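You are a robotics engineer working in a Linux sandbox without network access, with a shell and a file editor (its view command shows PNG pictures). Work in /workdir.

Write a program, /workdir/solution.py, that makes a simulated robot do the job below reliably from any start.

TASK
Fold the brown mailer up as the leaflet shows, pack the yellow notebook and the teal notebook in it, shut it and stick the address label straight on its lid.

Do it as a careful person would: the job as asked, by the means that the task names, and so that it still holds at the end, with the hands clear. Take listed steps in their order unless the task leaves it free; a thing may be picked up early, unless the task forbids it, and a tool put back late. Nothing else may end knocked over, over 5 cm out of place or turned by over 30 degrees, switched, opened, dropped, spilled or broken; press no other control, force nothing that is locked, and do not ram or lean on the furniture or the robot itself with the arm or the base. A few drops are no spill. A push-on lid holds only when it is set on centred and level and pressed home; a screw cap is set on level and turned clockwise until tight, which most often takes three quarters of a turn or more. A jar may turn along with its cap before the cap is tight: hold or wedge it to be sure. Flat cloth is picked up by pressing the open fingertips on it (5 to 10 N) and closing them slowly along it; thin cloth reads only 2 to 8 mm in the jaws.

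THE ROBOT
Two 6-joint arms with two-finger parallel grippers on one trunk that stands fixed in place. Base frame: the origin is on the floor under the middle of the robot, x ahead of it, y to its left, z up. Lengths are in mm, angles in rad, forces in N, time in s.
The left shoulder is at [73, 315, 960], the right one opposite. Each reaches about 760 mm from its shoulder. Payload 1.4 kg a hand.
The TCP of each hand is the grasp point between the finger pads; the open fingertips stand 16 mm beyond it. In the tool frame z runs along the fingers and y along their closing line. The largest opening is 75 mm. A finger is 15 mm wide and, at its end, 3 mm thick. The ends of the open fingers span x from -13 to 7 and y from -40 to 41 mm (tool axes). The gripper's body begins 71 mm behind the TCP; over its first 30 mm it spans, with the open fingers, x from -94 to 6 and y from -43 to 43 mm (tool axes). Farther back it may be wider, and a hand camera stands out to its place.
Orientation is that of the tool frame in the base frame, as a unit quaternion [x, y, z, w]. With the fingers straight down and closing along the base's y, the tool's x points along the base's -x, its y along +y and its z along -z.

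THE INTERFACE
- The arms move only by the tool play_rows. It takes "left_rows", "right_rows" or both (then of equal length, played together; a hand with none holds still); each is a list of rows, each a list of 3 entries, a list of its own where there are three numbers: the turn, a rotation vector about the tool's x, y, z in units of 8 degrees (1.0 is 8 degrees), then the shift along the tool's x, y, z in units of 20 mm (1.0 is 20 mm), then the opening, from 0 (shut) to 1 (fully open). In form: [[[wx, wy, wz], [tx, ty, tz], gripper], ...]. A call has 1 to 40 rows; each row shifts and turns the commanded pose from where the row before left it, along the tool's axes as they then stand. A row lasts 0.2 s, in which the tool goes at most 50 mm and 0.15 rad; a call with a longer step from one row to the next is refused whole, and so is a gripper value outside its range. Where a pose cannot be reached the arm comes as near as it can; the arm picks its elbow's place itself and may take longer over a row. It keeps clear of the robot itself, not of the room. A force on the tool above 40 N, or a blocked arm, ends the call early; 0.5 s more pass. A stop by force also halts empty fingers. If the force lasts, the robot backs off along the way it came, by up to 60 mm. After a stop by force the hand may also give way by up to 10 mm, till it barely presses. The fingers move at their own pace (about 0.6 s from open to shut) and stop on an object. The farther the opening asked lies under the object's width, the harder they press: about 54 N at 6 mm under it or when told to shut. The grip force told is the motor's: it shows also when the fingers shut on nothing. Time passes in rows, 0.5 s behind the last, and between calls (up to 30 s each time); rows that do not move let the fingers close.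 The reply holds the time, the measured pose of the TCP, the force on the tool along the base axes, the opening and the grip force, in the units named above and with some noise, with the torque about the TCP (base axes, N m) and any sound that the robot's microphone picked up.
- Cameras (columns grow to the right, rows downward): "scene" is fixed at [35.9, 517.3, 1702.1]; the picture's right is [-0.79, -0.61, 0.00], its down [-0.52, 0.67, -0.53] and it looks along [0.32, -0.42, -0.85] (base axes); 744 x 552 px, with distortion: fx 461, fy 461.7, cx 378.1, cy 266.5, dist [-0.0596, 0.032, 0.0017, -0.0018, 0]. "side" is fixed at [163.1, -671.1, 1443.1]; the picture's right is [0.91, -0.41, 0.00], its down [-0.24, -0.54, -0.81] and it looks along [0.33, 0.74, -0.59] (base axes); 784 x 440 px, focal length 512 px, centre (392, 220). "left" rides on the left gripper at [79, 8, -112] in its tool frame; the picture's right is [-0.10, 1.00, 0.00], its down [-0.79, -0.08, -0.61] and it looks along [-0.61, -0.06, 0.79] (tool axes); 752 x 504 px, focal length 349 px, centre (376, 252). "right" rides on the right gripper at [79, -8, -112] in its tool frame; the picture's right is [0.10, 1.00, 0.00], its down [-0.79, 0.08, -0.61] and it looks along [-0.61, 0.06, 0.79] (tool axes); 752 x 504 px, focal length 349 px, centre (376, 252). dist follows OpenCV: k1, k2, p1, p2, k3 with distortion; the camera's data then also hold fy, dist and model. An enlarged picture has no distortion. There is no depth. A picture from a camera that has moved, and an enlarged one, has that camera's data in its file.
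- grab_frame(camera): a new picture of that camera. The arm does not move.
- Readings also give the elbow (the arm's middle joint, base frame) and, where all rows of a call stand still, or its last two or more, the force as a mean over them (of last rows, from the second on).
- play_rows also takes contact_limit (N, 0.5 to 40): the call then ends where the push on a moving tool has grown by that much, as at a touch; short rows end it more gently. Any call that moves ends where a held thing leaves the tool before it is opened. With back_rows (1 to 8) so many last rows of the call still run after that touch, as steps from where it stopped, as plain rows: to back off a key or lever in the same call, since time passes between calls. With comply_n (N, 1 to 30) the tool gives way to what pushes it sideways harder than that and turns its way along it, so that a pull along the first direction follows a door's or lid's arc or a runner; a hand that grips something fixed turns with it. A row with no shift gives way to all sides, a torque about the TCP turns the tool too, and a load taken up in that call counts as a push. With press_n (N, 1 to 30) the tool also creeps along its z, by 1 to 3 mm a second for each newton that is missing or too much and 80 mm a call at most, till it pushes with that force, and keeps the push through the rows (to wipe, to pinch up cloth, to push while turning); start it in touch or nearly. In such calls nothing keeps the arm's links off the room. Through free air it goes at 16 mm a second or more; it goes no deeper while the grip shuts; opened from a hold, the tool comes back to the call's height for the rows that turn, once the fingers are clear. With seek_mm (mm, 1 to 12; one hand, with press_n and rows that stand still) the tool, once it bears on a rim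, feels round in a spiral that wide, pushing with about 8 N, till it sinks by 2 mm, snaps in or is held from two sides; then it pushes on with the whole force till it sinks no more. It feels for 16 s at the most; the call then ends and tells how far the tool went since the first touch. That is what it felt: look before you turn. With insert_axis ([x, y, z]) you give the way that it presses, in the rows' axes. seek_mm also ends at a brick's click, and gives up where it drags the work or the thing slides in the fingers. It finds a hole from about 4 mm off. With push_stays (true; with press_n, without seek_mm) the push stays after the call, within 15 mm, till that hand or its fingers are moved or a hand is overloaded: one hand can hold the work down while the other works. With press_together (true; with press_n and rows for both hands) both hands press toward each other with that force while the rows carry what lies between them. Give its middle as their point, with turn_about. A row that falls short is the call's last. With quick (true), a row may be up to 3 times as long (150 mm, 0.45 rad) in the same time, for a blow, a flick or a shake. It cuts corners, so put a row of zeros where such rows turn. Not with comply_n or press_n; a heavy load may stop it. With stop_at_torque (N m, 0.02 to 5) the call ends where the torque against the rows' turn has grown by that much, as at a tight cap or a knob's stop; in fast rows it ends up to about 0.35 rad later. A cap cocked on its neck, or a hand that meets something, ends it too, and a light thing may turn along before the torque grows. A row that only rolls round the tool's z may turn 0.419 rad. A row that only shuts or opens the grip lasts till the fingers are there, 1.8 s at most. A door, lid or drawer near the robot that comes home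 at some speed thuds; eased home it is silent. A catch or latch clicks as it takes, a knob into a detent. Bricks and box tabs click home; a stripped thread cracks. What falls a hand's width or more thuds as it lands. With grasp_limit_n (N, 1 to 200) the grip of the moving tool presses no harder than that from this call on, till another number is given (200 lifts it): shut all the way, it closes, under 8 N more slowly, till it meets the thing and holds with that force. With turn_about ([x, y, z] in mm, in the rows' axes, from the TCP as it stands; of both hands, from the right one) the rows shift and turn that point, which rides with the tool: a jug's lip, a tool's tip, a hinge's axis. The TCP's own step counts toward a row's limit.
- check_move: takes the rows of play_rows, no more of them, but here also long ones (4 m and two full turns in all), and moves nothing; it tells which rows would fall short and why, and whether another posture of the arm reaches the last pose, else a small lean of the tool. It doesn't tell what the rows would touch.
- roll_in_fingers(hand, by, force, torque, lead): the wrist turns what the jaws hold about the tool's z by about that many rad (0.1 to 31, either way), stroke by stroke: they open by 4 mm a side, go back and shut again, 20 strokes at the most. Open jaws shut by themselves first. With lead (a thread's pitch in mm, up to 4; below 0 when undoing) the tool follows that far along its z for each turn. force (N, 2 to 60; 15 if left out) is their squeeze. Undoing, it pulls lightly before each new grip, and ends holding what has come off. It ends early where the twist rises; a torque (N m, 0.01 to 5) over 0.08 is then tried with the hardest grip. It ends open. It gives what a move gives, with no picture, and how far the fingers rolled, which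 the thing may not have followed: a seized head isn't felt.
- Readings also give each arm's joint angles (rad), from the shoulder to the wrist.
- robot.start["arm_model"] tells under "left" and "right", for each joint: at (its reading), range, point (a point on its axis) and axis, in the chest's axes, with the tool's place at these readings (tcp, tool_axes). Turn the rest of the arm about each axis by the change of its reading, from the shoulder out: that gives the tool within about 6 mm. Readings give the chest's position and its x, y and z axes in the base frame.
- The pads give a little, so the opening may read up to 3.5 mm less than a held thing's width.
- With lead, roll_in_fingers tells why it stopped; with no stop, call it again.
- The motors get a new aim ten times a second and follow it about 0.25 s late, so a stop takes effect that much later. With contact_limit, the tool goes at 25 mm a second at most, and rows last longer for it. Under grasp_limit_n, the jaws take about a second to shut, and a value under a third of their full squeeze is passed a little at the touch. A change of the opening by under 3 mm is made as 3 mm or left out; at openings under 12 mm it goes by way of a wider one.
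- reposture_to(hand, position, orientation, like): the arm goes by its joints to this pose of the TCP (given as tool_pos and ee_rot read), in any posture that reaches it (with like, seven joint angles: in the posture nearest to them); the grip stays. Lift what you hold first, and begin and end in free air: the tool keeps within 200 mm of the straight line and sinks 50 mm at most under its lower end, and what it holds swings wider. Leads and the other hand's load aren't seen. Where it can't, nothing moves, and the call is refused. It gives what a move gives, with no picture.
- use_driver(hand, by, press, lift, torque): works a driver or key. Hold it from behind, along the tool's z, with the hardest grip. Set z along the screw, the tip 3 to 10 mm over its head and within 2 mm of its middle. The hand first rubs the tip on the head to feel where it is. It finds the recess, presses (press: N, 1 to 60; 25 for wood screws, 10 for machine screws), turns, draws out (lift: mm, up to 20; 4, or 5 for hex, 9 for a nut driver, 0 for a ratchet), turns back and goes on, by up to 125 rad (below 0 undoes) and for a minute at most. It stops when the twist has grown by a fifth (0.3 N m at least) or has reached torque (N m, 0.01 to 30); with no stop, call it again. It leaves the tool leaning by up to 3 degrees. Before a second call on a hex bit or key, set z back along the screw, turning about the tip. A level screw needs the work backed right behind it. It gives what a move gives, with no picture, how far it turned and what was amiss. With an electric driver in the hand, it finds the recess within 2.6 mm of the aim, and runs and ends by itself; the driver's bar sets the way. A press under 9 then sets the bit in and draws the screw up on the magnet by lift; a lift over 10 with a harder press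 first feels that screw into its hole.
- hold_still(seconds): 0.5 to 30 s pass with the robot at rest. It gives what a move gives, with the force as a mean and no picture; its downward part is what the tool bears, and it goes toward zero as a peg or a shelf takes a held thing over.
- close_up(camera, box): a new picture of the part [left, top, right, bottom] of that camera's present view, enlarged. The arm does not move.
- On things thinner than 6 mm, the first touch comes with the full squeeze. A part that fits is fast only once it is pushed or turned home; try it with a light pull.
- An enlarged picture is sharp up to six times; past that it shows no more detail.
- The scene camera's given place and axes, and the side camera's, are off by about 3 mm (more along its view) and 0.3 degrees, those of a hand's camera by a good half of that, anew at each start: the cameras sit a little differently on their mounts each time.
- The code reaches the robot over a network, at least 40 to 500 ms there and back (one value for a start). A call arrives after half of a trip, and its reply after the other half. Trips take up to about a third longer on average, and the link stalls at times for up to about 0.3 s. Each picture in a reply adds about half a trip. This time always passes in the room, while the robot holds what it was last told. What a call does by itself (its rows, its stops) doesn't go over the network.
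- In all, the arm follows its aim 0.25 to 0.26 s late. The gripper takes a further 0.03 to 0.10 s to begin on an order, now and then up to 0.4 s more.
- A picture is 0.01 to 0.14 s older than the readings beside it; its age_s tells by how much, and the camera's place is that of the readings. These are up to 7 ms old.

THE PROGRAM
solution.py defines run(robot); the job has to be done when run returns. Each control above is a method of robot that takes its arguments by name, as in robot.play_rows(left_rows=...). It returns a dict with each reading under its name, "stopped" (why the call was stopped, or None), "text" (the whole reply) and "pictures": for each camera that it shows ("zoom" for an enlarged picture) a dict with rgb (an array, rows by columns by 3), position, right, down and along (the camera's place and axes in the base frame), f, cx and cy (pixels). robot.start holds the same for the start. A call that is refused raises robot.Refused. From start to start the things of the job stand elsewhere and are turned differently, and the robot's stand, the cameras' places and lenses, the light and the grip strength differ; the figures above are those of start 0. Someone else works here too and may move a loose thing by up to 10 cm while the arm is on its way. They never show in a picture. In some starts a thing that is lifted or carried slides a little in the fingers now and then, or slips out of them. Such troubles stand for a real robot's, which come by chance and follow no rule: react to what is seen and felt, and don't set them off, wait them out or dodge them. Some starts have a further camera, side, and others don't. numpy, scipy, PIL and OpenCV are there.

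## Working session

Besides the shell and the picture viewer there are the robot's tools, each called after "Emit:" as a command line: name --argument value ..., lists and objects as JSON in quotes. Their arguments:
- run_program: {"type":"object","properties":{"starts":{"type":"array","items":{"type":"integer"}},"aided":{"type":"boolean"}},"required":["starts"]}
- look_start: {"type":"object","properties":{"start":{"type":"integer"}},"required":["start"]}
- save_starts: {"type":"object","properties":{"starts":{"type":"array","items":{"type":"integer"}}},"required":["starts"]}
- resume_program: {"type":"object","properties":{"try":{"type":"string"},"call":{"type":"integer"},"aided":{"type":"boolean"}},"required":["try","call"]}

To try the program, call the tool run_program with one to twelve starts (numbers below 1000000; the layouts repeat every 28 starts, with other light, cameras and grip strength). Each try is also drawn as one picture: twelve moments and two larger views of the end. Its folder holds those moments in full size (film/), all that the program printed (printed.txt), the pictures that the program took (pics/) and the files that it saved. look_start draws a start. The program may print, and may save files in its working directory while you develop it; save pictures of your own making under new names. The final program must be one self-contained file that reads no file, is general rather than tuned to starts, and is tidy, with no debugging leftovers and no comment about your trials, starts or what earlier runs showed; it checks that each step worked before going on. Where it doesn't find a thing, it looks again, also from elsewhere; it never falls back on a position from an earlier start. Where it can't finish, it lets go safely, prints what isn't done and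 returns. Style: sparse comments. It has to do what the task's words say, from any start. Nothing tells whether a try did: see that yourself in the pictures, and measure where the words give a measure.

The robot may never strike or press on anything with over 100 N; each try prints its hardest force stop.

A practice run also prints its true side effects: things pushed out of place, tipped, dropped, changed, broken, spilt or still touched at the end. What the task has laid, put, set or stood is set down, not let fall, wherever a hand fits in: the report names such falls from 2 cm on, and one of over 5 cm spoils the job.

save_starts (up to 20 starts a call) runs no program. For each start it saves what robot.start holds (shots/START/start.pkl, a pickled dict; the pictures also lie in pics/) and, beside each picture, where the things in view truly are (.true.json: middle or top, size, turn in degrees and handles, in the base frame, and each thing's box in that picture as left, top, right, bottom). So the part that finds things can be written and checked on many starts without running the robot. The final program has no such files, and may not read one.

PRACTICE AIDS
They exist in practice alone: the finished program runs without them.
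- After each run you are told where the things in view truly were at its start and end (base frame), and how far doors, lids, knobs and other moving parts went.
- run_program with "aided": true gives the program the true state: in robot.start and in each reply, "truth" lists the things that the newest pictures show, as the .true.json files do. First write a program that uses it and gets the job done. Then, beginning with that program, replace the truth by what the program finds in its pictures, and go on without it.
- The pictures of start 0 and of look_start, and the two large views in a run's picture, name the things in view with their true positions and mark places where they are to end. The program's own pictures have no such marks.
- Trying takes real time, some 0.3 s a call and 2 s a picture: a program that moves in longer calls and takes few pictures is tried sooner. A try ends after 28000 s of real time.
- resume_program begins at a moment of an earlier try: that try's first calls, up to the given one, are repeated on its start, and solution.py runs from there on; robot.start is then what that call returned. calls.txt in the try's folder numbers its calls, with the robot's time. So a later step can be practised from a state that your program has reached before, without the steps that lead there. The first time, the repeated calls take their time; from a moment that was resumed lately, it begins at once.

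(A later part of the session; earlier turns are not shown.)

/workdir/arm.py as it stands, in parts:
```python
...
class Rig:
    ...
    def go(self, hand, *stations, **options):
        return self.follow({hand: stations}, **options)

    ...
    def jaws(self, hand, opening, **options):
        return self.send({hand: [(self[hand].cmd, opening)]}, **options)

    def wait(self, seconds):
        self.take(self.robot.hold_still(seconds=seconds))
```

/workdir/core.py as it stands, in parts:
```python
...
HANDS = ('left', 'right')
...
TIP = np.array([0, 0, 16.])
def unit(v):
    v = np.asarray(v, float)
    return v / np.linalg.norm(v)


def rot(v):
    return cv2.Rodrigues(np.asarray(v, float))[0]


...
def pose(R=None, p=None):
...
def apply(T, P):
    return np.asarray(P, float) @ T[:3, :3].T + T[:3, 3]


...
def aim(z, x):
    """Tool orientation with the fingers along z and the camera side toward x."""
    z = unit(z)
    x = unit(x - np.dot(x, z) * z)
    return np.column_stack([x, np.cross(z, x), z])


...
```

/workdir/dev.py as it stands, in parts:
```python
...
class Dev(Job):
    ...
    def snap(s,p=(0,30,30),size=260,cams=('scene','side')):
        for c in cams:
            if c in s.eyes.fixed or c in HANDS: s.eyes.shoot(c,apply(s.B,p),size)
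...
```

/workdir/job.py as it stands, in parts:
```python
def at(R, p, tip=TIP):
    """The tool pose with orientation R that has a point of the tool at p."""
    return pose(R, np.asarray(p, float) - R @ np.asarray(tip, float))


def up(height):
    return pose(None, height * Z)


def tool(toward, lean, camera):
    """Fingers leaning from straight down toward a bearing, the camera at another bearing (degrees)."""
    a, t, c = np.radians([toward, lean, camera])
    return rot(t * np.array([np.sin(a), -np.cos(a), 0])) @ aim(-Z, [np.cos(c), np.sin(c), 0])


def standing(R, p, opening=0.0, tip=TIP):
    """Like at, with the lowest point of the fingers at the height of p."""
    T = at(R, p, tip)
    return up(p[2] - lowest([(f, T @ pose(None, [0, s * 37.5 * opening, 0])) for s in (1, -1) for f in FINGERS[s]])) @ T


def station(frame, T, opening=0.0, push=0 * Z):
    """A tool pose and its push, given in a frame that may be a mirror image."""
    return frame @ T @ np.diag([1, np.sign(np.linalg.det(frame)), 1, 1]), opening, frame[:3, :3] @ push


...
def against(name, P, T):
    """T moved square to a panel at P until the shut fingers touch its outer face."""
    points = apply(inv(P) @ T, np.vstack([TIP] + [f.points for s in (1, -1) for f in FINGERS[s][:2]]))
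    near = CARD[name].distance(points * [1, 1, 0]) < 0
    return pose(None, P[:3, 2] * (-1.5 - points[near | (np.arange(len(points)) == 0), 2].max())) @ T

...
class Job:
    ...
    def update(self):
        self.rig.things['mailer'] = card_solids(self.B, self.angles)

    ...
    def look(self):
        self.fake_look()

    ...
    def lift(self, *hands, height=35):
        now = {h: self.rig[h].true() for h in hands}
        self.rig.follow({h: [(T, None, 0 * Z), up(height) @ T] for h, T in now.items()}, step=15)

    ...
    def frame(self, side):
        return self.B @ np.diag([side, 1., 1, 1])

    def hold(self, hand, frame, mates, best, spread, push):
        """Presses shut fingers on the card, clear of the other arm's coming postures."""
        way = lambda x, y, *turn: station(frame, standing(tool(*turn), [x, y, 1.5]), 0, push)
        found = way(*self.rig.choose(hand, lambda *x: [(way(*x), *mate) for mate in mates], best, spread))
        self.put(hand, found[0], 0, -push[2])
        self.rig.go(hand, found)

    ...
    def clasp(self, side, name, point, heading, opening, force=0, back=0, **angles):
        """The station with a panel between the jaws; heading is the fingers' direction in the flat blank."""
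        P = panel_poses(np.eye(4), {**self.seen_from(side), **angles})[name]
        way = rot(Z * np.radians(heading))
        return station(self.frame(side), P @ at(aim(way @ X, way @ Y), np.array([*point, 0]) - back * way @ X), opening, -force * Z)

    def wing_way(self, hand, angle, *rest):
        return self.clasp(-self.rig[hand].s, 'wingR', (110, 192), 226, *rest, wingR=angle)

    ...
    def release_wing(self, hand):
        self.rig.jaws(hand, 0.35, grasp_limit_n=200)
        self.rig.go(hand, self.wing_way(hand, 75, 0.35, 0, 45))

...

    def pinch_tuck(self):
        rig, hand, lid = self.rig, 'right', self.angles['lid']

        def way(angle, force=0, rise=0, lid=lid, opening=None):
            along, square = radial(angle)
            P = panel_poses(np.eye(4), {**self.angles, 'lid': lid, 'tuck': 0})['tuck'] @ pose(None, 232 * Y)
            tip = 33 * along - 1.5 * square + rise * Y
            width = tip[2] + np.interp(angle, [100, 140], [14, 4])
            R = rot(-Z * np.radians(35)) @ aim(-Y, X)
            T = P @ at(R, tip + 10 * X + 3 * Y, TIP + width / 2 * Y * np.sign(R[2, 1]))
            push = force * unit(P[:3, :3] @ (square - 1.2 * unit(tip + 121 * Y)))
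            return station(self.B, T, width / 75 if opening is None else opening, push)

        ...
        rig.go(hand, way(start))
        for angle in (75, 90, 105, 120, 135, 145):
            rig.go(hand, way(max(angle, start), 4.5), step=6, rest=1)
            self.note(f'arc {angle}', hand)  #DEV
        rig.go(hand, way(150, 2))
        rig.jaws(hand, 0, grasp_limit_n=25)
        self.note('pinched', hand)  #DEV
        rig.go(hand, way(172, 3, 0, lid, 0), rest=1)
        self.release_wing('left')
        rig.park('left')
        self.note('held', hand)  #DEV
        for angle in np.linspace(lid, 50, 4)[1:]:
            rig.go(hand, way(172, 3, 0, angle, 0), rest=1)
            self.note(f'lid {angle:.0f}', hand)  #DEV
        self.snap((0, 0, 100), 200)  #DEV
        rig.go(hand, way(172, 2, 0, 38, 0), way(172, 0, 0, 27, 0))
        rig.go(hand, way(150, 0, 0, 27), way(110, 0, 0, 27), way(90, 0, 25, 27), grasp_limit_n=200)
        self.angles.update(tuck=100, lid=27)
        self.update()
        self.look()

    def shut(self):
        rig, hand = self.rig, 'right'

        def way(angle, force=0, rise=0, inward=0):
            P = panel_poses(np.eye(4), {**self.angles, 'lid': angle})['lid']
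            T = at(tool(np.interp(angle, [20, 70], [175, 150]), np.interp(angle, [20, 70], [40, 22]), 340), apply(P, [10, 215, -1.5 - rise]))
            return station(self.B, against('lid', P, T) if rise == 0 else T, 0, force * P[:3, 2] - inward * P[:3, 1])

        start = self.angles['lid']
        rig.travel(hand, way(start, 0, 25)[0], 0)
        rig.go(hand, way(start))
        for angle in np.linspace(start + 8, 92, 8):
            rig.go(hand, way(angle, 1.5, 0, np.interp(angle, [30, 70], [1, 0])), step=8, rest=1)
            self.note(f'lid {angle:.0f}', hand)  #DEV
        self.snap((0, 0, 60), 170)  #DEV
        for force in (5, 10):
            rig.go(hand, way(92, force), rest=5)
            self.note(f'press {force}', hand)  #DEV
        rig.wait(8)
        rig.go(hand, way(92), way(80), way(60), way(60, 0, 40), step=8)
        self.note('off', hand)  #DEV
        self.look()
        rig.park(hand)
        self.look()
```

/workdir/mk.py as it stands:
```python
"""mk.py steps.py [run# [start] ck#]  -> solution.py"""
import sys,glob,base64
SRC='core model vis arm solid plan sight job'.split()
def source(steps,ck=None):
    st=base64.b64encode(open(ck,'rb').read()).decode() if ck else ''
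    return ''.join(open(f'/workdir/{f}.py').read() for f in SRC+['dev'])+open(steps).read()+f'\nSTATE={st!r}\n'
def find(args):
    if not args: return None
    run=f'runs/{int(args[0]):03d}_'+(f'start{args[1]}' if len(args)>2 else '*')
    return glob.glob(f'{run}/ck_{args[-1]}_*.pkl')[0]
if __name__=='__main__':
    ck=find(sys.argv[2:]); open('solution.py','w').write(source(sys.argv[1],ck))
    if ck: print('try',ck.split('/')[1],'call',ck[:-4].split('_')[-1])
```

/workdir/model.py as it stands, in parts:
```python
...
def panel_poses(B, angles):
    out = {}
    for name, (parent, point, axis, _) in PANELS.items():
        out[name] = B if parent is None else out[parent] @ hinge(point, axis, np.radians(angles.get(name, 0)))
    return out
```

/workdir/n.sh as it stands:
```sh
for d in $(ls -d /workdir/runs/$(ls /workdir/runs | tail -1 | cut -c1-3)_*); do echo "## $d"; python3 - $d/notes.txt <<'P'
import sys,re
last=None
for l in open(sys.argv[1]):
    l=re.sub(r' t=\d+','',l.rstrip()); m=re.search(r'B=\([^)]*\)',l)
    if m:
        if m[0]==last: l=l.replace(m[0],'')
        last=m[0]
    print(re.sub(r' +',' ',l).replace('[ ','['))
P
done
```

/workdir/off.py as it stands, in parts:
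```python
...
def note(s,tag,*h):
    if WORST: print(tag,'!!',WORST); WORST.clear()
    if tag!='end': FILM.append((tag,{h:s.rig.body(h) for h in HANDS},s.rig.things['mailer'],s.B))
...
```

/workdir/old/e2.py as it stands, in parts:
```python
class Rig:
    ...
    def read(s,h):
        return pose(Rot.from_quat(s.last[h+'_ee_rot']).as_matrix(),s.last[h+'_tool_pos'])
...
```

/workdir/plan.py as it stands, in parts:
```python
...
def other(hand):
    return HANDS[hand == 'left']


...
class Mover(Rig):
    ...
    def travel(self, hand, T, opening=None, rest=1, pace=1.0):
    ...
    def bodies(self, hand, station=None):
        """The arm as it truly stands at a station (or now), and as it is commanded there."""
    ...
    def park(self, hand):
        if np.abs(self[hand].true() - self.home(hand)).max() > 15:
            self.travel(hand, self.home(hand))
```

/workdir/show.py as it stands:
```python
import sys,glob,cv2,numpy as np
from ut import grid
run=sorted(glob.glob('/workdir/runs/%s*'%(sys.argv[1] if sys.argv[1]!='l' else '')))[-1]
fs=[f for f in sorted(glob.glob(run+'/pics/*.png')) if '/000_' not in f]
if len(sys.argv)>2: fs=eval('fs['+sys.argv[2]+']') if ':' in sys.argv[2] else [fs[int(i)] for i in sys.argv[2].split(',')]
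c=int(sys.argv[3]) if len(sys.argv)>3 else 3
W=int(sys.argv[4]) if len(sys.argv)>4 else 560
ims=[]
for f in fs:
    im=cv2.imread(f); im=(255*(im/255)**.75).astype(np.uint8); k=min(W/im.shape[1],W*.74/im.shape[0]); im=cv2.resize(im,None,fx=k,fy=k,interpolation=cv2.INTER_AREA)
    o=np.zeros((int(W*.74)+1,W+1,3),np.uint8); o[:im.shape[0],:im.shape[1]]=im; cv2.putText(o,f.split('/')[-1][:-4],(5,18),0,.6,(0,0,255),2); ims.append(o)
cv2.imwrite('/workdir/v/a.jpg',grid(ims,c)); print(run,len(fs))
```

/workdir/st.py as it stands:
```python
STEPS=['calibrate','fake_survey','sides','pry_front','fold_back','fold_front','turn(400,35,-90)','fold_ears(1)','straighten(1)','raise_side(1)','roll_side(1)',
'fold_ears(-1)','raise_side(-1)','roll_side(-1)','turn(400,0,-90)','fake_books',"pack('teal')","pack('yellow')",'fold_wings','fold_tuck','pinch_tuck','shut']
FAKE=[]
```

View /workdir/v/a.jpg

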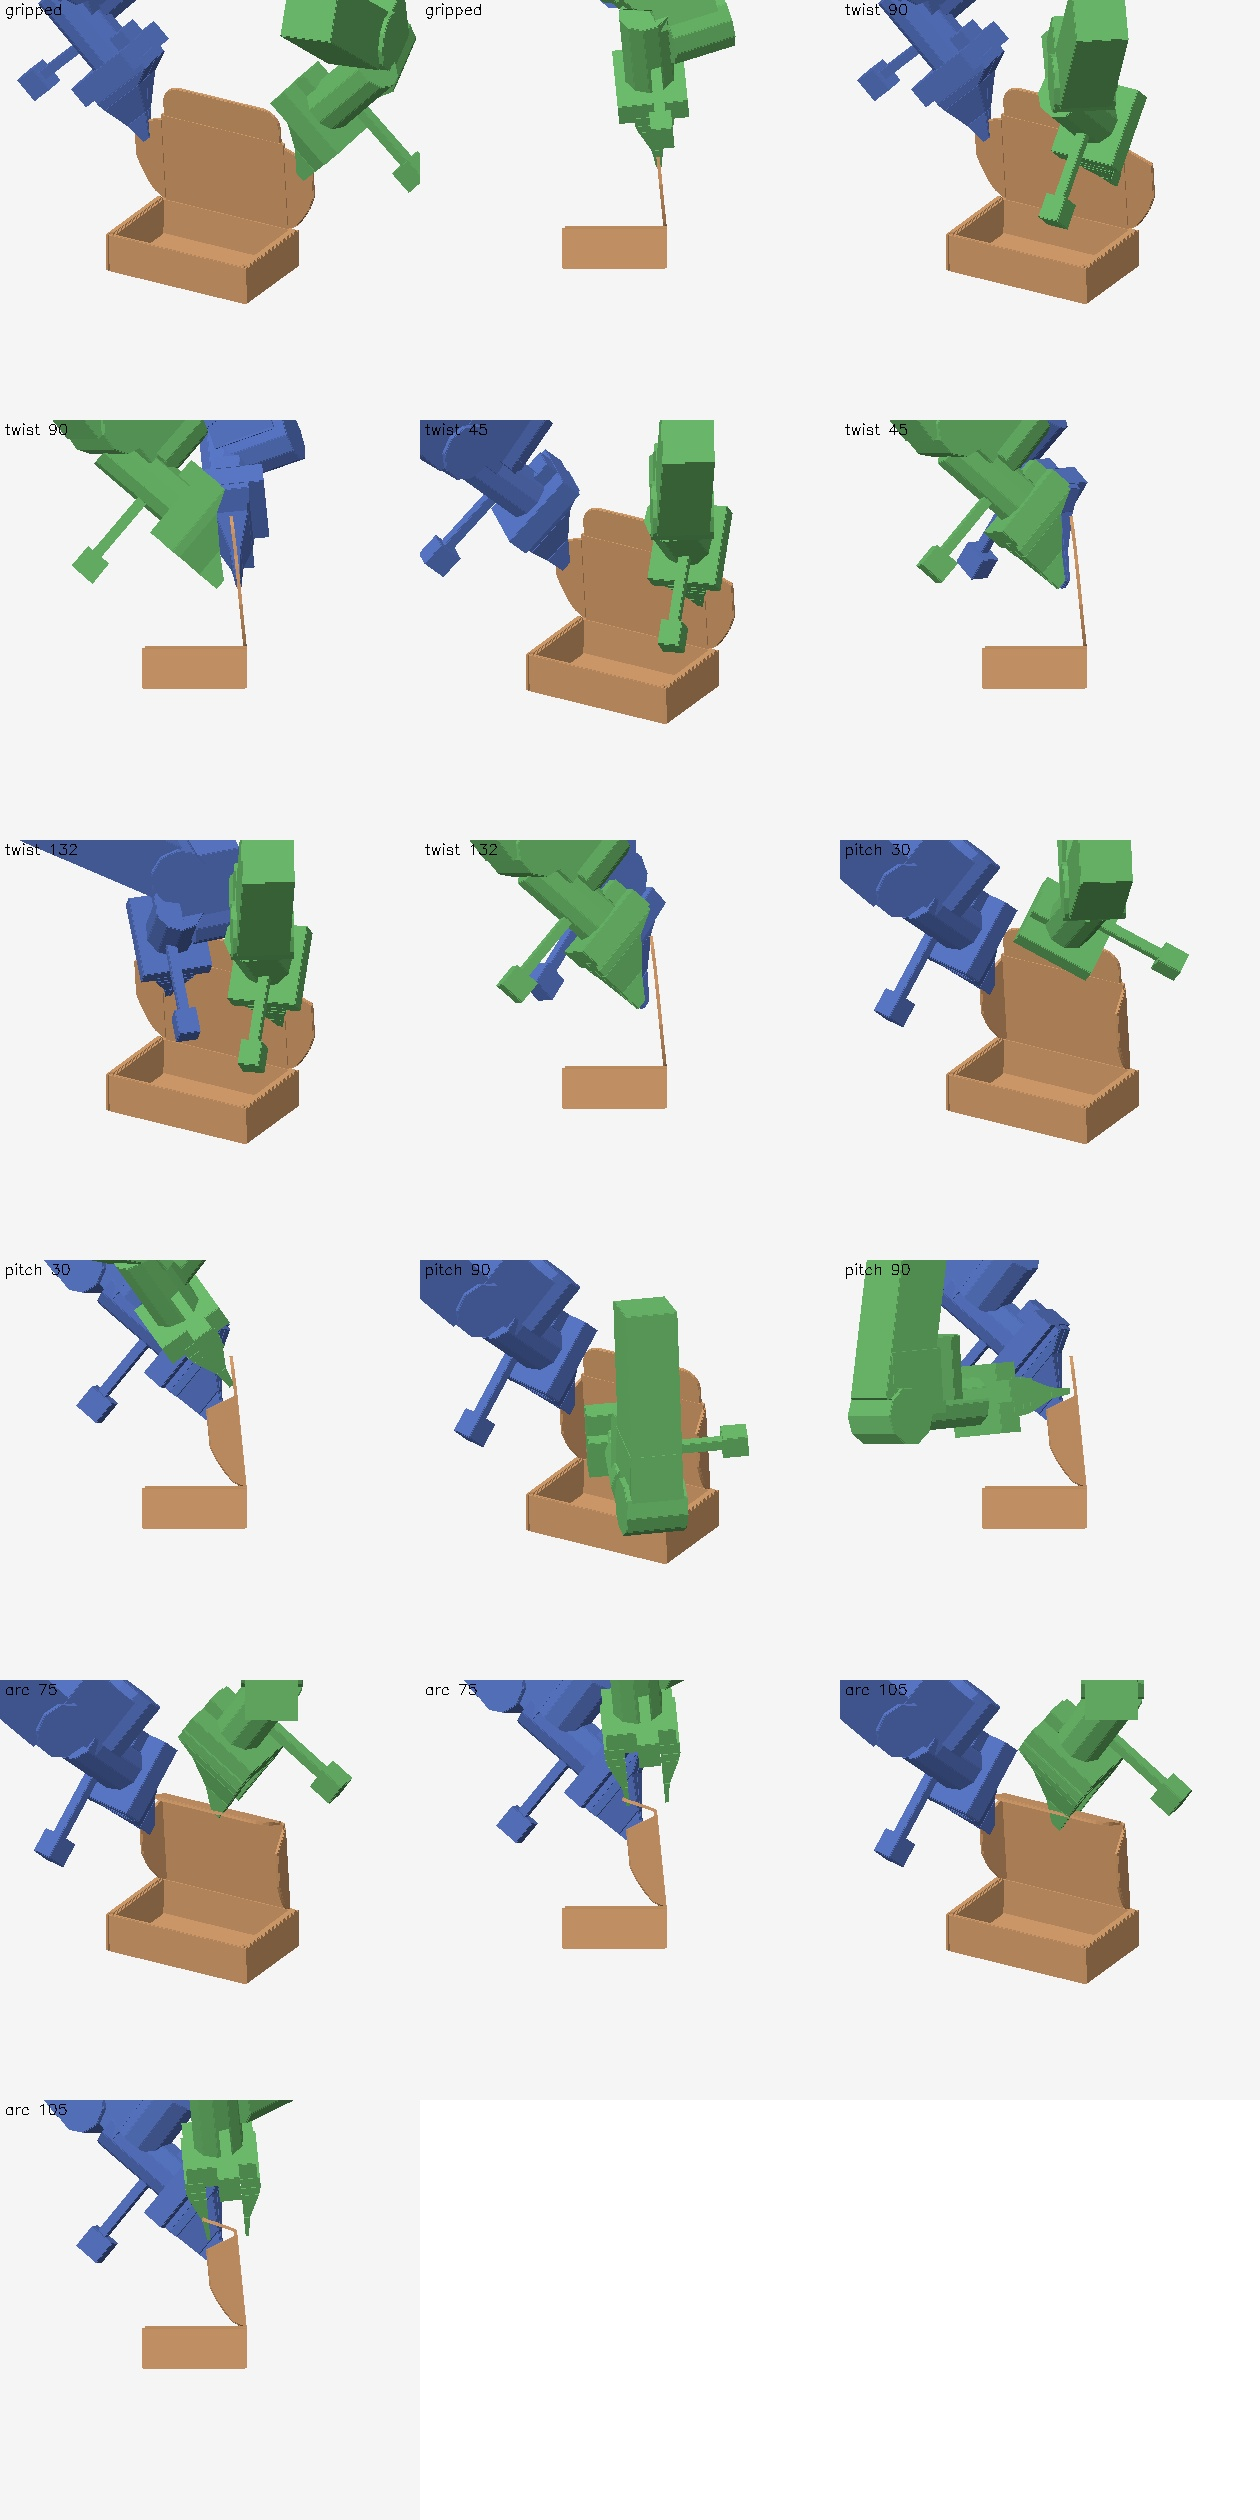

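```bash
cd /workdir && python - <<'E'
import re
s=open('job.py').read()
a=s.index('    def wing_way(self, hand'); b=s.index('    def pinch_tuck(self):')
s=s[:a]+'''    def wing_way(self, side, angle, *rest):
        return self.clasp(side, 'wingR', (110, 192), 226, *rest, wingR=angle)

    def tuck_way(self, angle, *rest, lid=None):
        return self.clasp(1, 'tuck', (25, 243), 235, *rest, tuck=angle, lid=-angle / 3.5 if lid is None else lid)

    def pin(self, side, stations):
        """The hand from the other side presses on the notebooks."""
        hand, card = HANDS[side > 0], self.card('floor', back=self.angles['back'])
        self.rig.park(hand)
        mates = [(self.rig.bodies(hand, s), card) for s in stations]
        self.hold(other(hand), self.frame(side), mates, [-45, -5, 25, 30, 300], [15, 15, 50, 15, 50], -12 * Z, 15.5)

    def twist(self, hand, way, start, most, rest, seconds):
        rig = self.rig
        rig.travel(hand, way(start, 0.6, 0, 45)[0], 0.6)
        rig.go(hand, way(start, 0.6), rest=2)
        rig.jaws(hand, 0, grasp_limit_n=45)
        self.note('gripped', hand)  #DEV
        for part in np.array_split(np.linspace(start, most, 9), 3):
            rig.go(hand, *[way(angle, 0) for angle in part], rest=1)
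            self.note(f'twist {part[-1]:.0f}', hand)  #DEV
        rig.wait(seconds)
        rig.go(hand, *[way(angle, 0) for angle in np.linspace(most, rest, 4)])
        rig.jaws(hand, 0.35, grasp_limit_n=200)
        rig.go(hand, way(rest, 0.35, 0, 45))

    def fold_wing(self, side, most=130):
        hand, name = HANDS[side > 0], 'wing' + 'LR'[side > 0]
        way = lambda *x: self.wing_way(side, *x)
        self.pin(side, [way(most, 0), way(90, 0)] + [self.tuck_way(100, 0)] * (side > 0))
        self.twist(hand, way, self.angles[name], most, 75, 8)
        self.angles[name] = 75
        self.update()
        if side < 0:
            self.lift(other(hand), height=70)
        self.look()

    def fold_tuck(self):
        self.twist('right', lambda angle, *rest: self.tuck_way(angle, *rest, lid=self.angles['lid'] * (1 - angle / 100) - 0.28 * angle), self.angles['tuck'], 108, 62, 4)
        self.angles.update(tuck=62, lid=-8)
        self.update()
        self.look()

'''+s[b:]
s=s.replace('''        self.release_wing('left')
        rig.park('left')
        self.note('held', hand)  #DEV
        for angle in np.linspace(lid, 50, 4)[1:]:''','''        self.note('held', hand)  #DEV
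        for angle in np.linspace(lid, 30, 3)[1:]:''').replace("        rig.go(hand, way(172, 2, 0, 38, 0), way(172, 0, 0, 27, 0))\n","        rig.wait(6)\n        rig.go(hand, way(172, 0, 0, 15, 0))\n").replace("rig.go(hand, way(150, 0, 0, 27), way(110, 0, 0, 27), way(90, 0, 25, 27), grasp_limit_n=200)\n        self.angles.update(tuck=100, lid=27)","rig.go(hand, way(150, 0, 0, 15), way(110, 0, 0, 15), way(90, 0, 25, 15), grasp_limit_n=200)\n        self.angles.update(tuck=100, lid=15)")
s=s.replace("def hold(self, hand, frame, mates, best, spread, push):","def hold(self, hand, frame, mates, best, spread, push, height=1.5):").replace("standing(tool(*turn), [x, y, 1.5]), 0, push)","standing(tool(*turn), [x, y, height]), 0, push)")
s=s.replace('''        start = self.angles['lid']
        rig.travel(hand, way(start, 0, 25)[0], 0)
''','''        start = self.angles['lid']
        self.lift('left', height=70)
        rig.park('left')
        rig.travel(hand, way(start, 0, 25)[0], 0)
''').replace("np.interp(angle, [30, 70], [1, 0])","np.interp(angle, [30, 70], [1.5, 0])")
open('job.py','w').write(s)
s=open('st.py').read().replace("'fold_wings'","'fold_wing(-1)','fold_wing(1)'")
open('st.py','w').write(s)
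E
F=3:30:4 V='[(-60,25)]' python off.py st.py 57 18 | grep -v "^[a-z0-9 ]* !! {'[a-z]* lid': [-0-9.]*}$"
```

```text
fit right [-43.8  -1.6  59.2  38.1 297.2] 16.7
end !! {'left lid': 0.0, 'right lid': 2.8}
== fold_wing(-1) 2.4s cpu, t=760
fit left [-46.5 -16.3  66.9  43.2 283. ] 10.6
    why [{'mate': 11, 'cmdmate': 11, 'cmdstand': 11, 'card front': 11, 'card wingL': 12}, {'cmdstand': 11, 'card front': 11, 'card wingL': 12}, {'cmdstand': 11, 'card front': 11, 'card wingL': 12}]
== fold_wing(1) 2.1s cpu, t=790
== fold_tuck 0.3s cpu, t=809
arc 75 !! {'right slack': -32.2, 'cmd margin': -18.0, 'right lid': -1.9}
arc 90 !! {'cmd margin': -14.6, 'right slack': -32.2, 'right lid': -2.4}
arc 105 !! {'cmd margin': -2.1, 'right slack': -12.5, 'right lid': -3.4}
arc 120 !! {'right slack': 1.3, 'right lid': -3.5}
lid 30 !! {'right lid': -0.3, 'hands': 5.1}
end !! {'hands': 9.2, 'right lid': -2.9}
== pinch_tuck 0.6s cpu, t=832
lid 23 !! {'left lid': -8.4, 'hands': 5.8, 'cmd hands': 2.4, 'right lid': -2.8}
== shut 0.9s cpu, t=868
```

View /workdir/v/a.jpg

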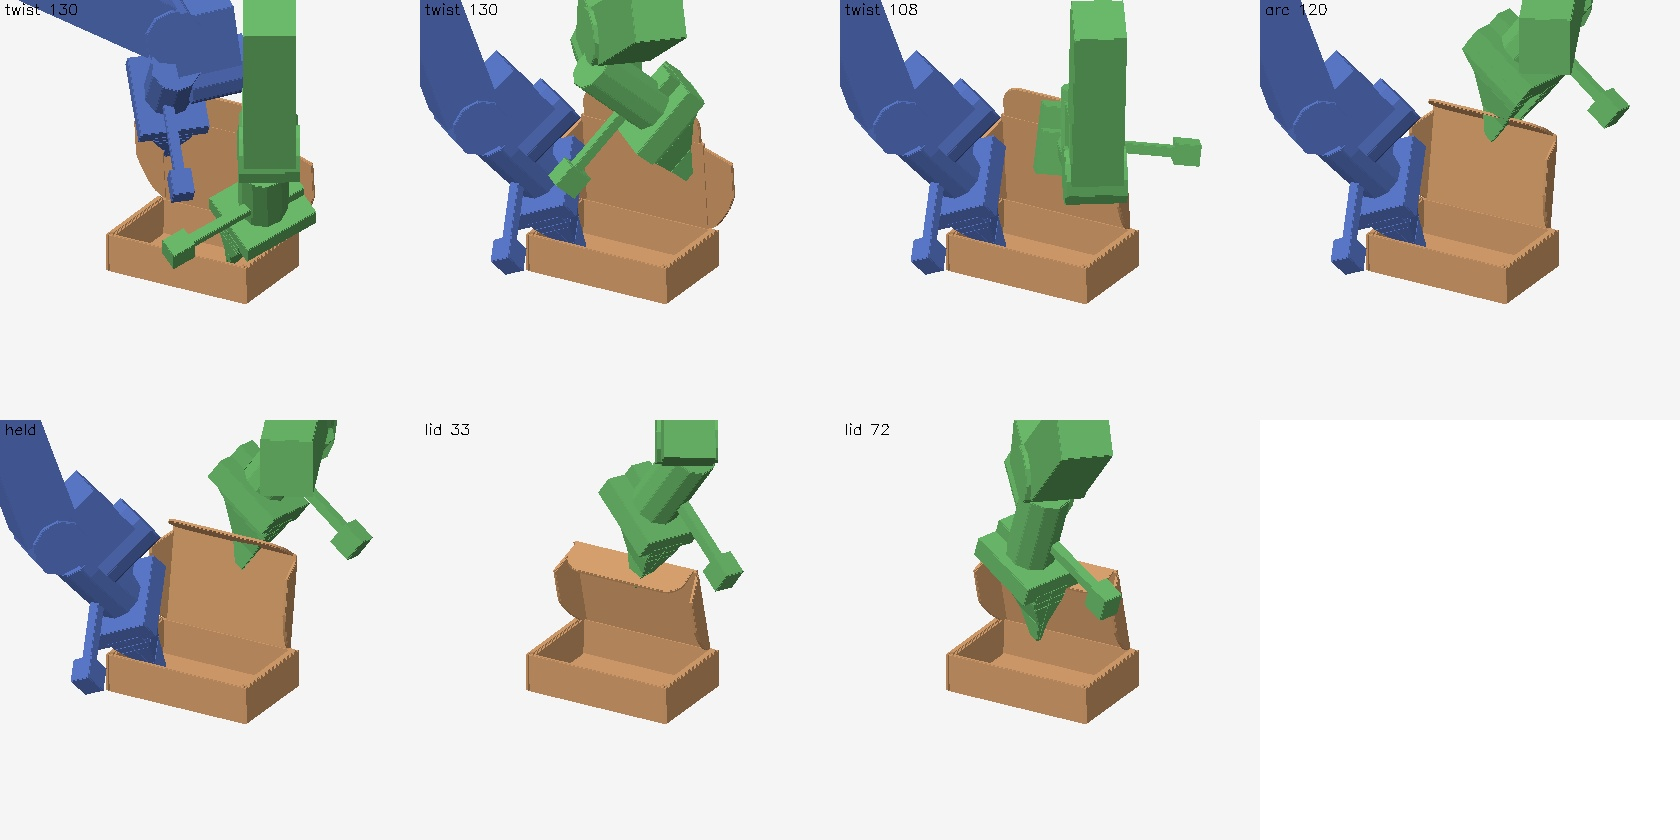

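```bash
cd /workdir && python - <<'E'
s=open('job.py').read()
s=s.replace('''        self.twist('right', lambda angle, *rest: self.tuck_way(angle, *rest, lid=self.angles['lid'] * (1 - angle / 100) - 0.28 * angle), self.angles['tuck'], 108, 62, 4)
        self.angles.update(tuck=62, lid=-8)
        self.update()
''','''        start = self.angles['lid']
        way = lambda angle, *rest: self.tuck_way(angle, *rest, lid=np.interp(angle, [0, 62, 108], [start, 9, -28]))
        self.twist('right', way, self.angles['tuck'], 108, 62, 4)
        self.angles.update(tuck=62, lid=3)
        self.update()
        self.lift('left', height=70)
        self.rig.park('left')
''').replace('''        self.lift('left', height=70)
        rig.park('left')
        rig.travel(hand, way(start, 0, 25)[0], 0)''','''        rig.travel(hand, way(start, 0, 25)[0], 0)''')
s=s.replace("R = rot(-Z * np.radians(35)) @ aim(-Y, X)","R = rot(X * np.radians(max(0, 12 - lid))) @ rot(-Z * np.radians(38)) @ aim(-Y, X)")
s=s.replace("np.linspace(lid, 30, 3)[1:]","np.linspace(lid, 45, 4)[1:]").replace("way(172, 0, 0, 15, 0)","way(172, 0, 0, 24, 0)").replace("way(150, 0, 0, 15), way(110, 0, 0, 15), way(90, 0, 25, 15)","way(150, 0, 0, 24), way(110, 0, 0, 24), way(90, 0, 25, 24)").replace("tuck=100, lid=15","tuck=100, lid=24")
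open('job.py','w').write(s)
E
python off.py st.py 57 18 | grep -v "^[a-z0-9 ]* !! {'[a-z]* lid': [-0-9.]*}$"; python mk.py st.py 57 18
```

```text
fit right [-43.8  -1.6  59.2  38.1 297.2] 16.7
end !! {'left lid': 0.0, 'right lid': 2.8}
== fold_wing(-1) 2.3s cpu, t=760
fit left [-46.5 -16.3  66.9  43.2 283. ] 10.6
    why [{'mate': 11, 'cmdmate': 11, 'cmdstand': 11, 'card front': 11, 'card wingL': 12}, {'cmdstand': 11, 'card front': 11, 'card wingL': 12}, {'cmdstand': 11, 'card front': 11, 'card wingL': 12}]
== fold_wing(1) 2.2s cpu, t=790
end !! {'right lid': -6.5, 'hands': 9.8}
== fold_tuck 0.6s cpu, t=816
== pinch_tuck 0.7s cpu, t=846
== shut 3.4s cpu, t=874
try 057_start19 call 316
```

Emit:
resume_program --try "057_start19" --call 316 --aided true

```text
start 19: the program ran to its end; ended at 937 s after 93 calls; force stops 0; side effects: sampler right side is still touched; picture: runs/058_start19/film.png
truly, at the start (base frame, mm): brown mailer middle [400.0, 119.0, 761.0], turned 163.0 degrees; yellow notebook middle [401.0, 386.0, 815.0], turned 180.0 degrees; brown mailer inside top [399.0, 116.0, 763.0], turned 163.0 degrees; teal notebook middle [405.0, 330.0, 815.0], turned 180.0 degrees; address label middle [278.0, -277.0, 835.0], turned -113.0 degrees; brown mailer right front ear middle [309.0, 237.0, 761.0], turned to -0.0 degrees (shut 90.0, open 0.0); brown mailer right lid wing middle [249.0, -16.0, 761.0], turned to 0.0 degrees (shut 90.0, open 0.0); brown mailer right back ear middle [258.0, 74.0, 761.0], turned to 0.0 degrees (shut 90.0, open 0.0); brown mailer right outer wall middle [283.0, 156.0, 761.0], turned to 0.0 degrees (shut 90.0, open 0.0); brown mailer lid middle [349.0, -44.0, 761.0], turned to -0.0 degrees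 (shut 90.0, open 0.0); brown mailer right wall top middle [257.0, 164.0, 761.0], turned to 0.0 degrees (shut 90.0, open 0.0); brown mailer right inner wall middle [232.0, 172.0, 761.0], turned to 0.0 degrees (shut 90.0, open 0.0); brown mailer back wall middle [374.0, 37.0, 761.0], turned to -0.0 degrees (shut 90.0, open 0.0); brown mailer front wall middle [426.0, 202.0, 761.0], turned to 0.0 degrees (shut 90.0, open 0.0); sample holder middle [403.0, 358.0, 776.0], turned -85.0 degrees; brown mailer tuck flap middle [325.0, -122.0, 761.0], turned to -0.0 degrees (shut 90.0, open 0.0)
truly, at the end (base frame, mm): brown mailer middle [266.0, 46.0, 761.0], turned -121.0 degrees; yellow notebook middle [272.0, 33.0, 774.0], turned -32.0 degrees; teal notebook middle [272.0, 32.0, 767.0], turned -32.0 degrees; address label middle [278.0, -277.0, 835.0], turned -113.0 degrees; label feeder middle [315.0, -293.0, 797.0], turned -113.0 degrees; sample holder middle [403.0, 358.0, 776.0], turned -85.0 degrees; brown mailer left lid wing middle [335.0, 111.0, 865.0], turned to 75.7 degrees (shut 90.0, open 0.0); brown mailer left wall top middle [314.0, 127.0, 810.0], turned to 86.3 degrees (shut 90.0, open 0.0); brown mailer left front ear middle [284.0, 145.0, 784.0], turned to 89.5 degrees (shut 90.0, open 0.0); brown mailer left outer wall middle [316.0, 130.0, 786.0], turned to 89.4 degrees (shut 90.0, open 0.0); brown mailer left inner wall middle [313.0, 124.0, 786.0], turned to 92.9 degrees (shut 90.0, open 0.0); brown mailer tuck flap middle [269.0, 44.0, 924.0], turned to 74.8 degrees (shut 90.0, open 0.0); brown mailer left back ear middle [344.0, 110.0, 784.0], turned to 89.6 degrees (shut 90.0, open 0.0); brown mailer right lid wing middle [242.0, -46.0, 865.0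], turned to 75.5 degrees (shut 90.0, open 0.0); brown mailer lid middle [303.0, 24.0, 867.0], turned to 17.4 degrees (shut 90.0, open 0.0); brown mailer front wall middle [212.0, 77.0, 785.0], turned to 90.4 degrees (shut 90.0, open 0.0)
truly, parts that move: brown mailer right front ear turns from 90 (shut) to 0 (open) degrees: -0 at the start, -0 to 90 on the way, 89.5 at the end; brown mailer right lid wing turns from 90 (shut) to 0 (open) degrees: 0 at the start, -0.2 to 128.9 on the way, 75.5 at the end; brown mailer right back ear turns from 90 (shut) to 0 (open) degrees: 0 at the start, 0 to 90 on the way, 89.6 at the end; brown mailer right outer wall turns from 90 (shut) to 0 (open) degrees: 0 at the start, 0 to 90.6 on the way, 89.4 at the end; brown mailer lid turns from 90 (shut) to 0 (open) degrees: -0 at the start, -18.7 to 32.9 on the way, 17.4 at the end; brown mailer right wall top turns from 90 (shut) to 0 (open) degrees: 0 at the start, 0 to 97.9 on the way, 86.6 at the end; brown mailer right inner wall turns from 90 (shut) to 0 (open) degrees: 0 at the start, 0 to 110.2 on the way, 92.5 at the end; brown mailer back wall turns from 90 (shut) to 0 (open) degrees: -0 at the start, -0 to 91.6 on the way, 91.1 at the end
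```

```bash
cd /workdir && sh n.sh; python show.py 058 -12: 4 420
```

```text
## /workdir/runs/058_start19
== fold_wing(-1)
fit right [-43.8 -1.6 59.2 38.1 297.2] 16.7
gripped #322 B=(399.4,0.7,-89.1) |l e=[-0.8 -0.7 -2.1] F=[-0.7 -0.5 1.3] w=2
twist 32 #323 wingL=31 |l e=[-1.2 -1.4 -1.7] F=[-0.6 -0.6 0.9] w=2
twist 81 #324 wingL=80 |l e=[-2.1 -1.2 -1.4] F=[-0.1 -0. -0.4] w=2
twist 130 #325 B=(399.7,0.7,-89.1) tuck=0 wingL=130 |l e=[-0.1 -0.1 -1.5] F=[-0.1 0.2 0. ] w=2
done 73s #333 B=(400.2,0.7,-89.0) wingL=76
== fold_wing(1)
fit left [-46.5 -16.3 66.9 43.2 283. ] 10.5
gripped #340 B=(400.2,0.6,-89.1) |r e=[0.5 -0.6 -1.1] F=[0.3 -0.2 0.5] w=2
twist 32 #341 wingR=31 |r e=[0.4 -0.6 -0.5] F=[0.6 -0.3 0.4] w=2
twist 81 #342 wingR=80 back=90 |r e=[1.6 0.4 0.1] F=[0.4 -0.4 -0. ] w=2
twist 130 #343 wingR=129 tuck=-1 |r e=[2.2 -0.1 -0.2] F=[0. -1.4 1.2] w=2
done 74s #350 wingR=75
== fold_tuck
gripped #353 |r e=[-0. -0.8 -2.2] F=[0.8 -0.4 1.6] w=2
twist 26 #354 lid=12 tuck=19 |r e=[1. -7. -2.2] F=[-1.5 2.7 -2. ] w=2
twist 67 #355 lid=7 tuck=65 |r e=[1.6 0.1 0.8] F=[-1. 1.5 -0.4] w=2
twist 108 #356 lid=-19 back=85 tuck=104 |r e=[-0. -2.1 5.1] F=[-2.3 4.5 -1.4] w=2
done 60s #365 B=(400.2,0.5,-89.0) lid=2 back=90 tuck=60
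== pinch_tuck
arc 75 #368 B=(400.3,0.2,-89.1) lid=7 tuck=82 |r e=[2.9 -3.1 -7.6] F=[0.2 -0.2 -2.9] w=45
arc 90 #369 tuck=94 |r e=[2.8 -2.2 -4.4] F=[-0.3 0.5 -3.8] w=48
arc 105 #370 lid=5 tuck=103 |r e=[2.2 1.8 2.8] F=[-1.8 1.6 -6.7] w=45
arc 120 #371 B=(400.2,-0.0,-89.0) lid=2 tuck=118 |r e=[2.1 7.9 7.8] F=[-2.3 1.5 -7. ] w=38
arc 135 #372 B=(400.6,0.0,-89.2 z766 t4) lid=-0 tuck=123 |r e=[1.1 18.7 15.7] F=[-1.8 0.5 -6.2] w=30
arc 145 #373 B=(400.5,0.5,-89.1 z768 t6) lid=-1 tuck=125 |r e=[0.6 21.6 18.1] F=[-1.6 0.2 -5.7] w=24
pinched #375 B=(400.5,0.7,-89.1) lid=5 tuck=75 |r e=[1.4 13.6 4.6] F=[0.1 -1.1 -1.4] w=0
held #376 |r e=[0.5 13. 4.1] F=[-0. -0.6 -1.5] w=0
lid 16 #377 B=(394.1,0.7,-91.9) lid=8 back=92 |r e=[3.7 22.1 9.3] F=[0.4 -1.1 -0.7] w=0
lid 31 #378 B=(386.3,1.8,-92.9) lid=14 |r e=[1.8 26.8 24.9] F=[-0.5 -0.4 -2.5] w=0
lid 45 #379 lid=22 |r e=[0.8 31.2 43.6] F=[-2.6 2.4 -5.2] w=0
done 53s #387 B=(342.8,1.5,-104.8) lid=12
== shut
lid 20 #390 B=(337.7,2.9,-106.2) lid=17 |r e=[5.2 0.2 -5.6] F=[0.2 -1.2 -0.7] w=0
lid 30 #391 B=(321.4,7.4,-109.8) |r e=[5.8 1.5 -5.4] F=[0. -1. -0.8] w=0
lid 40 #392 B=(307.8,12.7,-114.0) lid=18 |r e=[5.6 1.9 -3.1] F=[-0.3 -0.8 -1.9] w=0
lid 51 #393 B=(297.4,18.2,-117.5) lid=21 |r e=[3.8 4.5 -1.1] F=[-0.1 -1. -1.2] w=0
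lid 61 #394 B=(275.2,30.6,-127.2) lid=17 |r e=[3.8 0.6 -2. ] F=[0.1 -0.5 -0.6] w=0
lid 71 #395 lid=22 |r e=[3.3 3.1 9.3] F=[-1. -0.5 -4.8] w=0
lid 82 #396 B=(275.0,30.9,-127.0) lid=24 |r e=[2.1 7. 27.1] F=[-5.5 1.3 -17.9] w=0
lid 92 #397 B=(272.9,38.6,-124.1) lid=32 |r e=[-4.9 19.2 12.7] F=[-1.2 -3. -4.9] w=0
press 5 #400 B=(272.5,39.3,-123.8) |r e=[-2. 20.6 6.5] F=[-0. -4. -4.2] w=0
press 10 #401 |r e=[-1.3 21.5 6.3] F=[-0.7 -2.9 -10.7] w=0
off #403 B=(269.9,45.3,-120.7) lid=17 |r e=[0.6 -1.3 -0.4] F=[0.3 -0.3 0.8] w=0
done 70s #409 B=(269.7,45.1,-120.7)
/workdir/runs/058_start19 12
```

View /workdir/v/a.jpg

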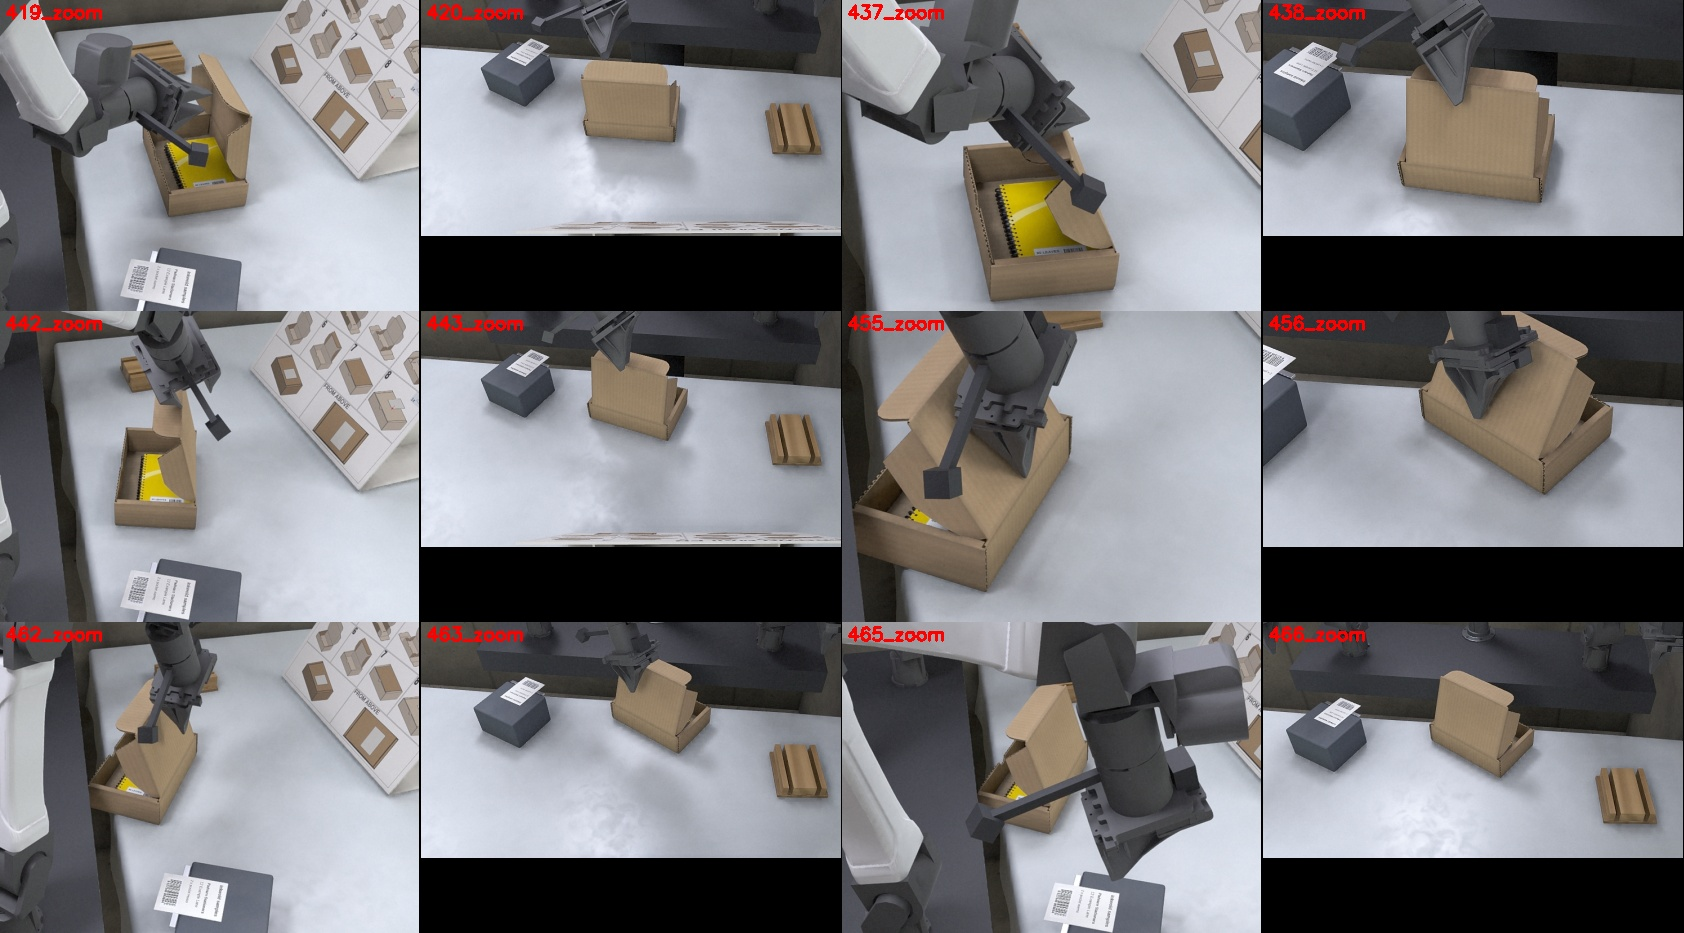

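```bash
cd /workdir
python - <<'E'
s=open('job.py').read()
a=s.index('    def pinch_tuck(self):')
s=s[:a]+'''    def pinch_tuck(self):
        """Wipes the tuck down and pinches it flat against the lid, which is bent forward in the same grip."""
        rig, hand, start = self.rig, 'right', self.angles['lid']
        crease = lambda lid: panel_poses(np.eye(4), {**self.angles, 'lid': lid, 'tuck': 0})['tuck'] @ pose(None, 232 * Y)

        def way(lid, ahead, high, force=0, behind=2.0):
            R = crease(max(lid, 12))[:3, :3] @ rot(-Z * np.radians(38)) @ aim(-Y, X)
            T = at(R, apply(crease(lid), [10, high + 3, ahead]), TIP - (ahead + behind) / 2 * Y * np.sign(R[1, 1]))
            return station(self.B, T, (ahead + behind) / 75, -force * Z)

        arc = lambda lid, angle, *rest: way(lid, 35 * np.sin(np.radians(angle)), 35 * np.cos(np.radians(angle)) + 1.5, *rest)
        T, opening, _ = arc(start, self.angles['tuck'], 0, 12)
        rig.travel(hand, up(25) @ T, opening)
        rig.go(hand, T, arc(start, 75, 4, 12), arc(start, 90, 6, 10), arc(start, 105, 6.5, 6), step=6)
        self.note('arc', hand)  #DEV
        for high in (-17, -30, -42):
            rig.go(hand, way((start + 12) / 2, 31, high, 7.5), step=6, rest=1)
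            self.note(f'wipe {high}', hand)  #DEV
        rig.go(hand, way(12, 31, -42, 4))
        rig.jaws(hand, 0, grasp_limit_n=30)
        self.note('pinched', hand)  #DEV
        pinched = lambda lid, force: (way(lid, 4.5, -42)[0], 0, -force * Z)
        for lid in (30, 48, 64):
            rig.go(hand, *[pinched(a, 1.8 / np.sin(np.radians(a))) for a in (lid - 9, lid)], rest=1)
            self.note(f'lid {lid:.0f}', hand)  #DEV
        rig.wait(10)
        self.snap((0, 0, 100), 200)  #DEV
        rig.go(hand, pinched(52, 1), pinched(40, 0.5))
        rig.go(hand, way(40, 30, -42, 0, 4), way(40, 52, -42, 0, 5), way(40, 54, 22, 0, 8), step=9, grasp_limit_n=200)
        self.angles.update(tuck=103, lid=38)
        self.update()
        self.look()

    def shut(self):
        rig, hand = self.rig, 'right'

        def way(angle, force=0, rise=0):
            P = panel_poses(np.eye(4), {**self.angles, 'lid': angle})['lid']
            T = at(tool(np.interp(angle, [30, 70], [175, 150]), np.interp(angle, [30, 70], [40, 22]), 340), apply(P, [10, 215, -1.5 - rise]))
            return station(self.B, against('lid', P, T) if rise == 0 else T, 0, force * unit(P[:3, 2] - 2 * Z))

        start = self.angles['lid']
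        rig.travel(hand, way(start, 0, 25)[0], 0)
        rig.go(hand, way(start))
        for angle in np.linspace(start + 6, 92, 7):
            rig.go(hand, way(angle, 2.3), step=6, rest=1)
            self.note(f'lid {angle:.0f}', hand)  #DEV
        self.snap((0, 0, 60), 170)  #DEV
        for force in (5, 10):
            rig.go(hand, way(92, force), rest=5)
            self.note(f'press {force}', hand)  #DEV
        rig.wait(8)
        rig.go(hand, way(92), way(80), way(60), way(60, 0, 40), step=8)
        self.note('off', hand)  #DEV
        self.look()
        rig.wait(20)
        self.note('later')  #DEV
'''
open('job.py','w').write(s)
E
F=0:9 V='[(0,0)]' python off.py st.py 58 21 | grep -v "^[-a-z0-9 ]* !! {'[a-z]* lid': [-0-9.]*}$"; python mk.py st.py 58 21
```

```text
lid 64 !! {'right stand': 8.6}
== pinch_tuck 0.6s cpu, t=884
== shut 0.4s cpu, t=907
try 058_start19 call 365
```

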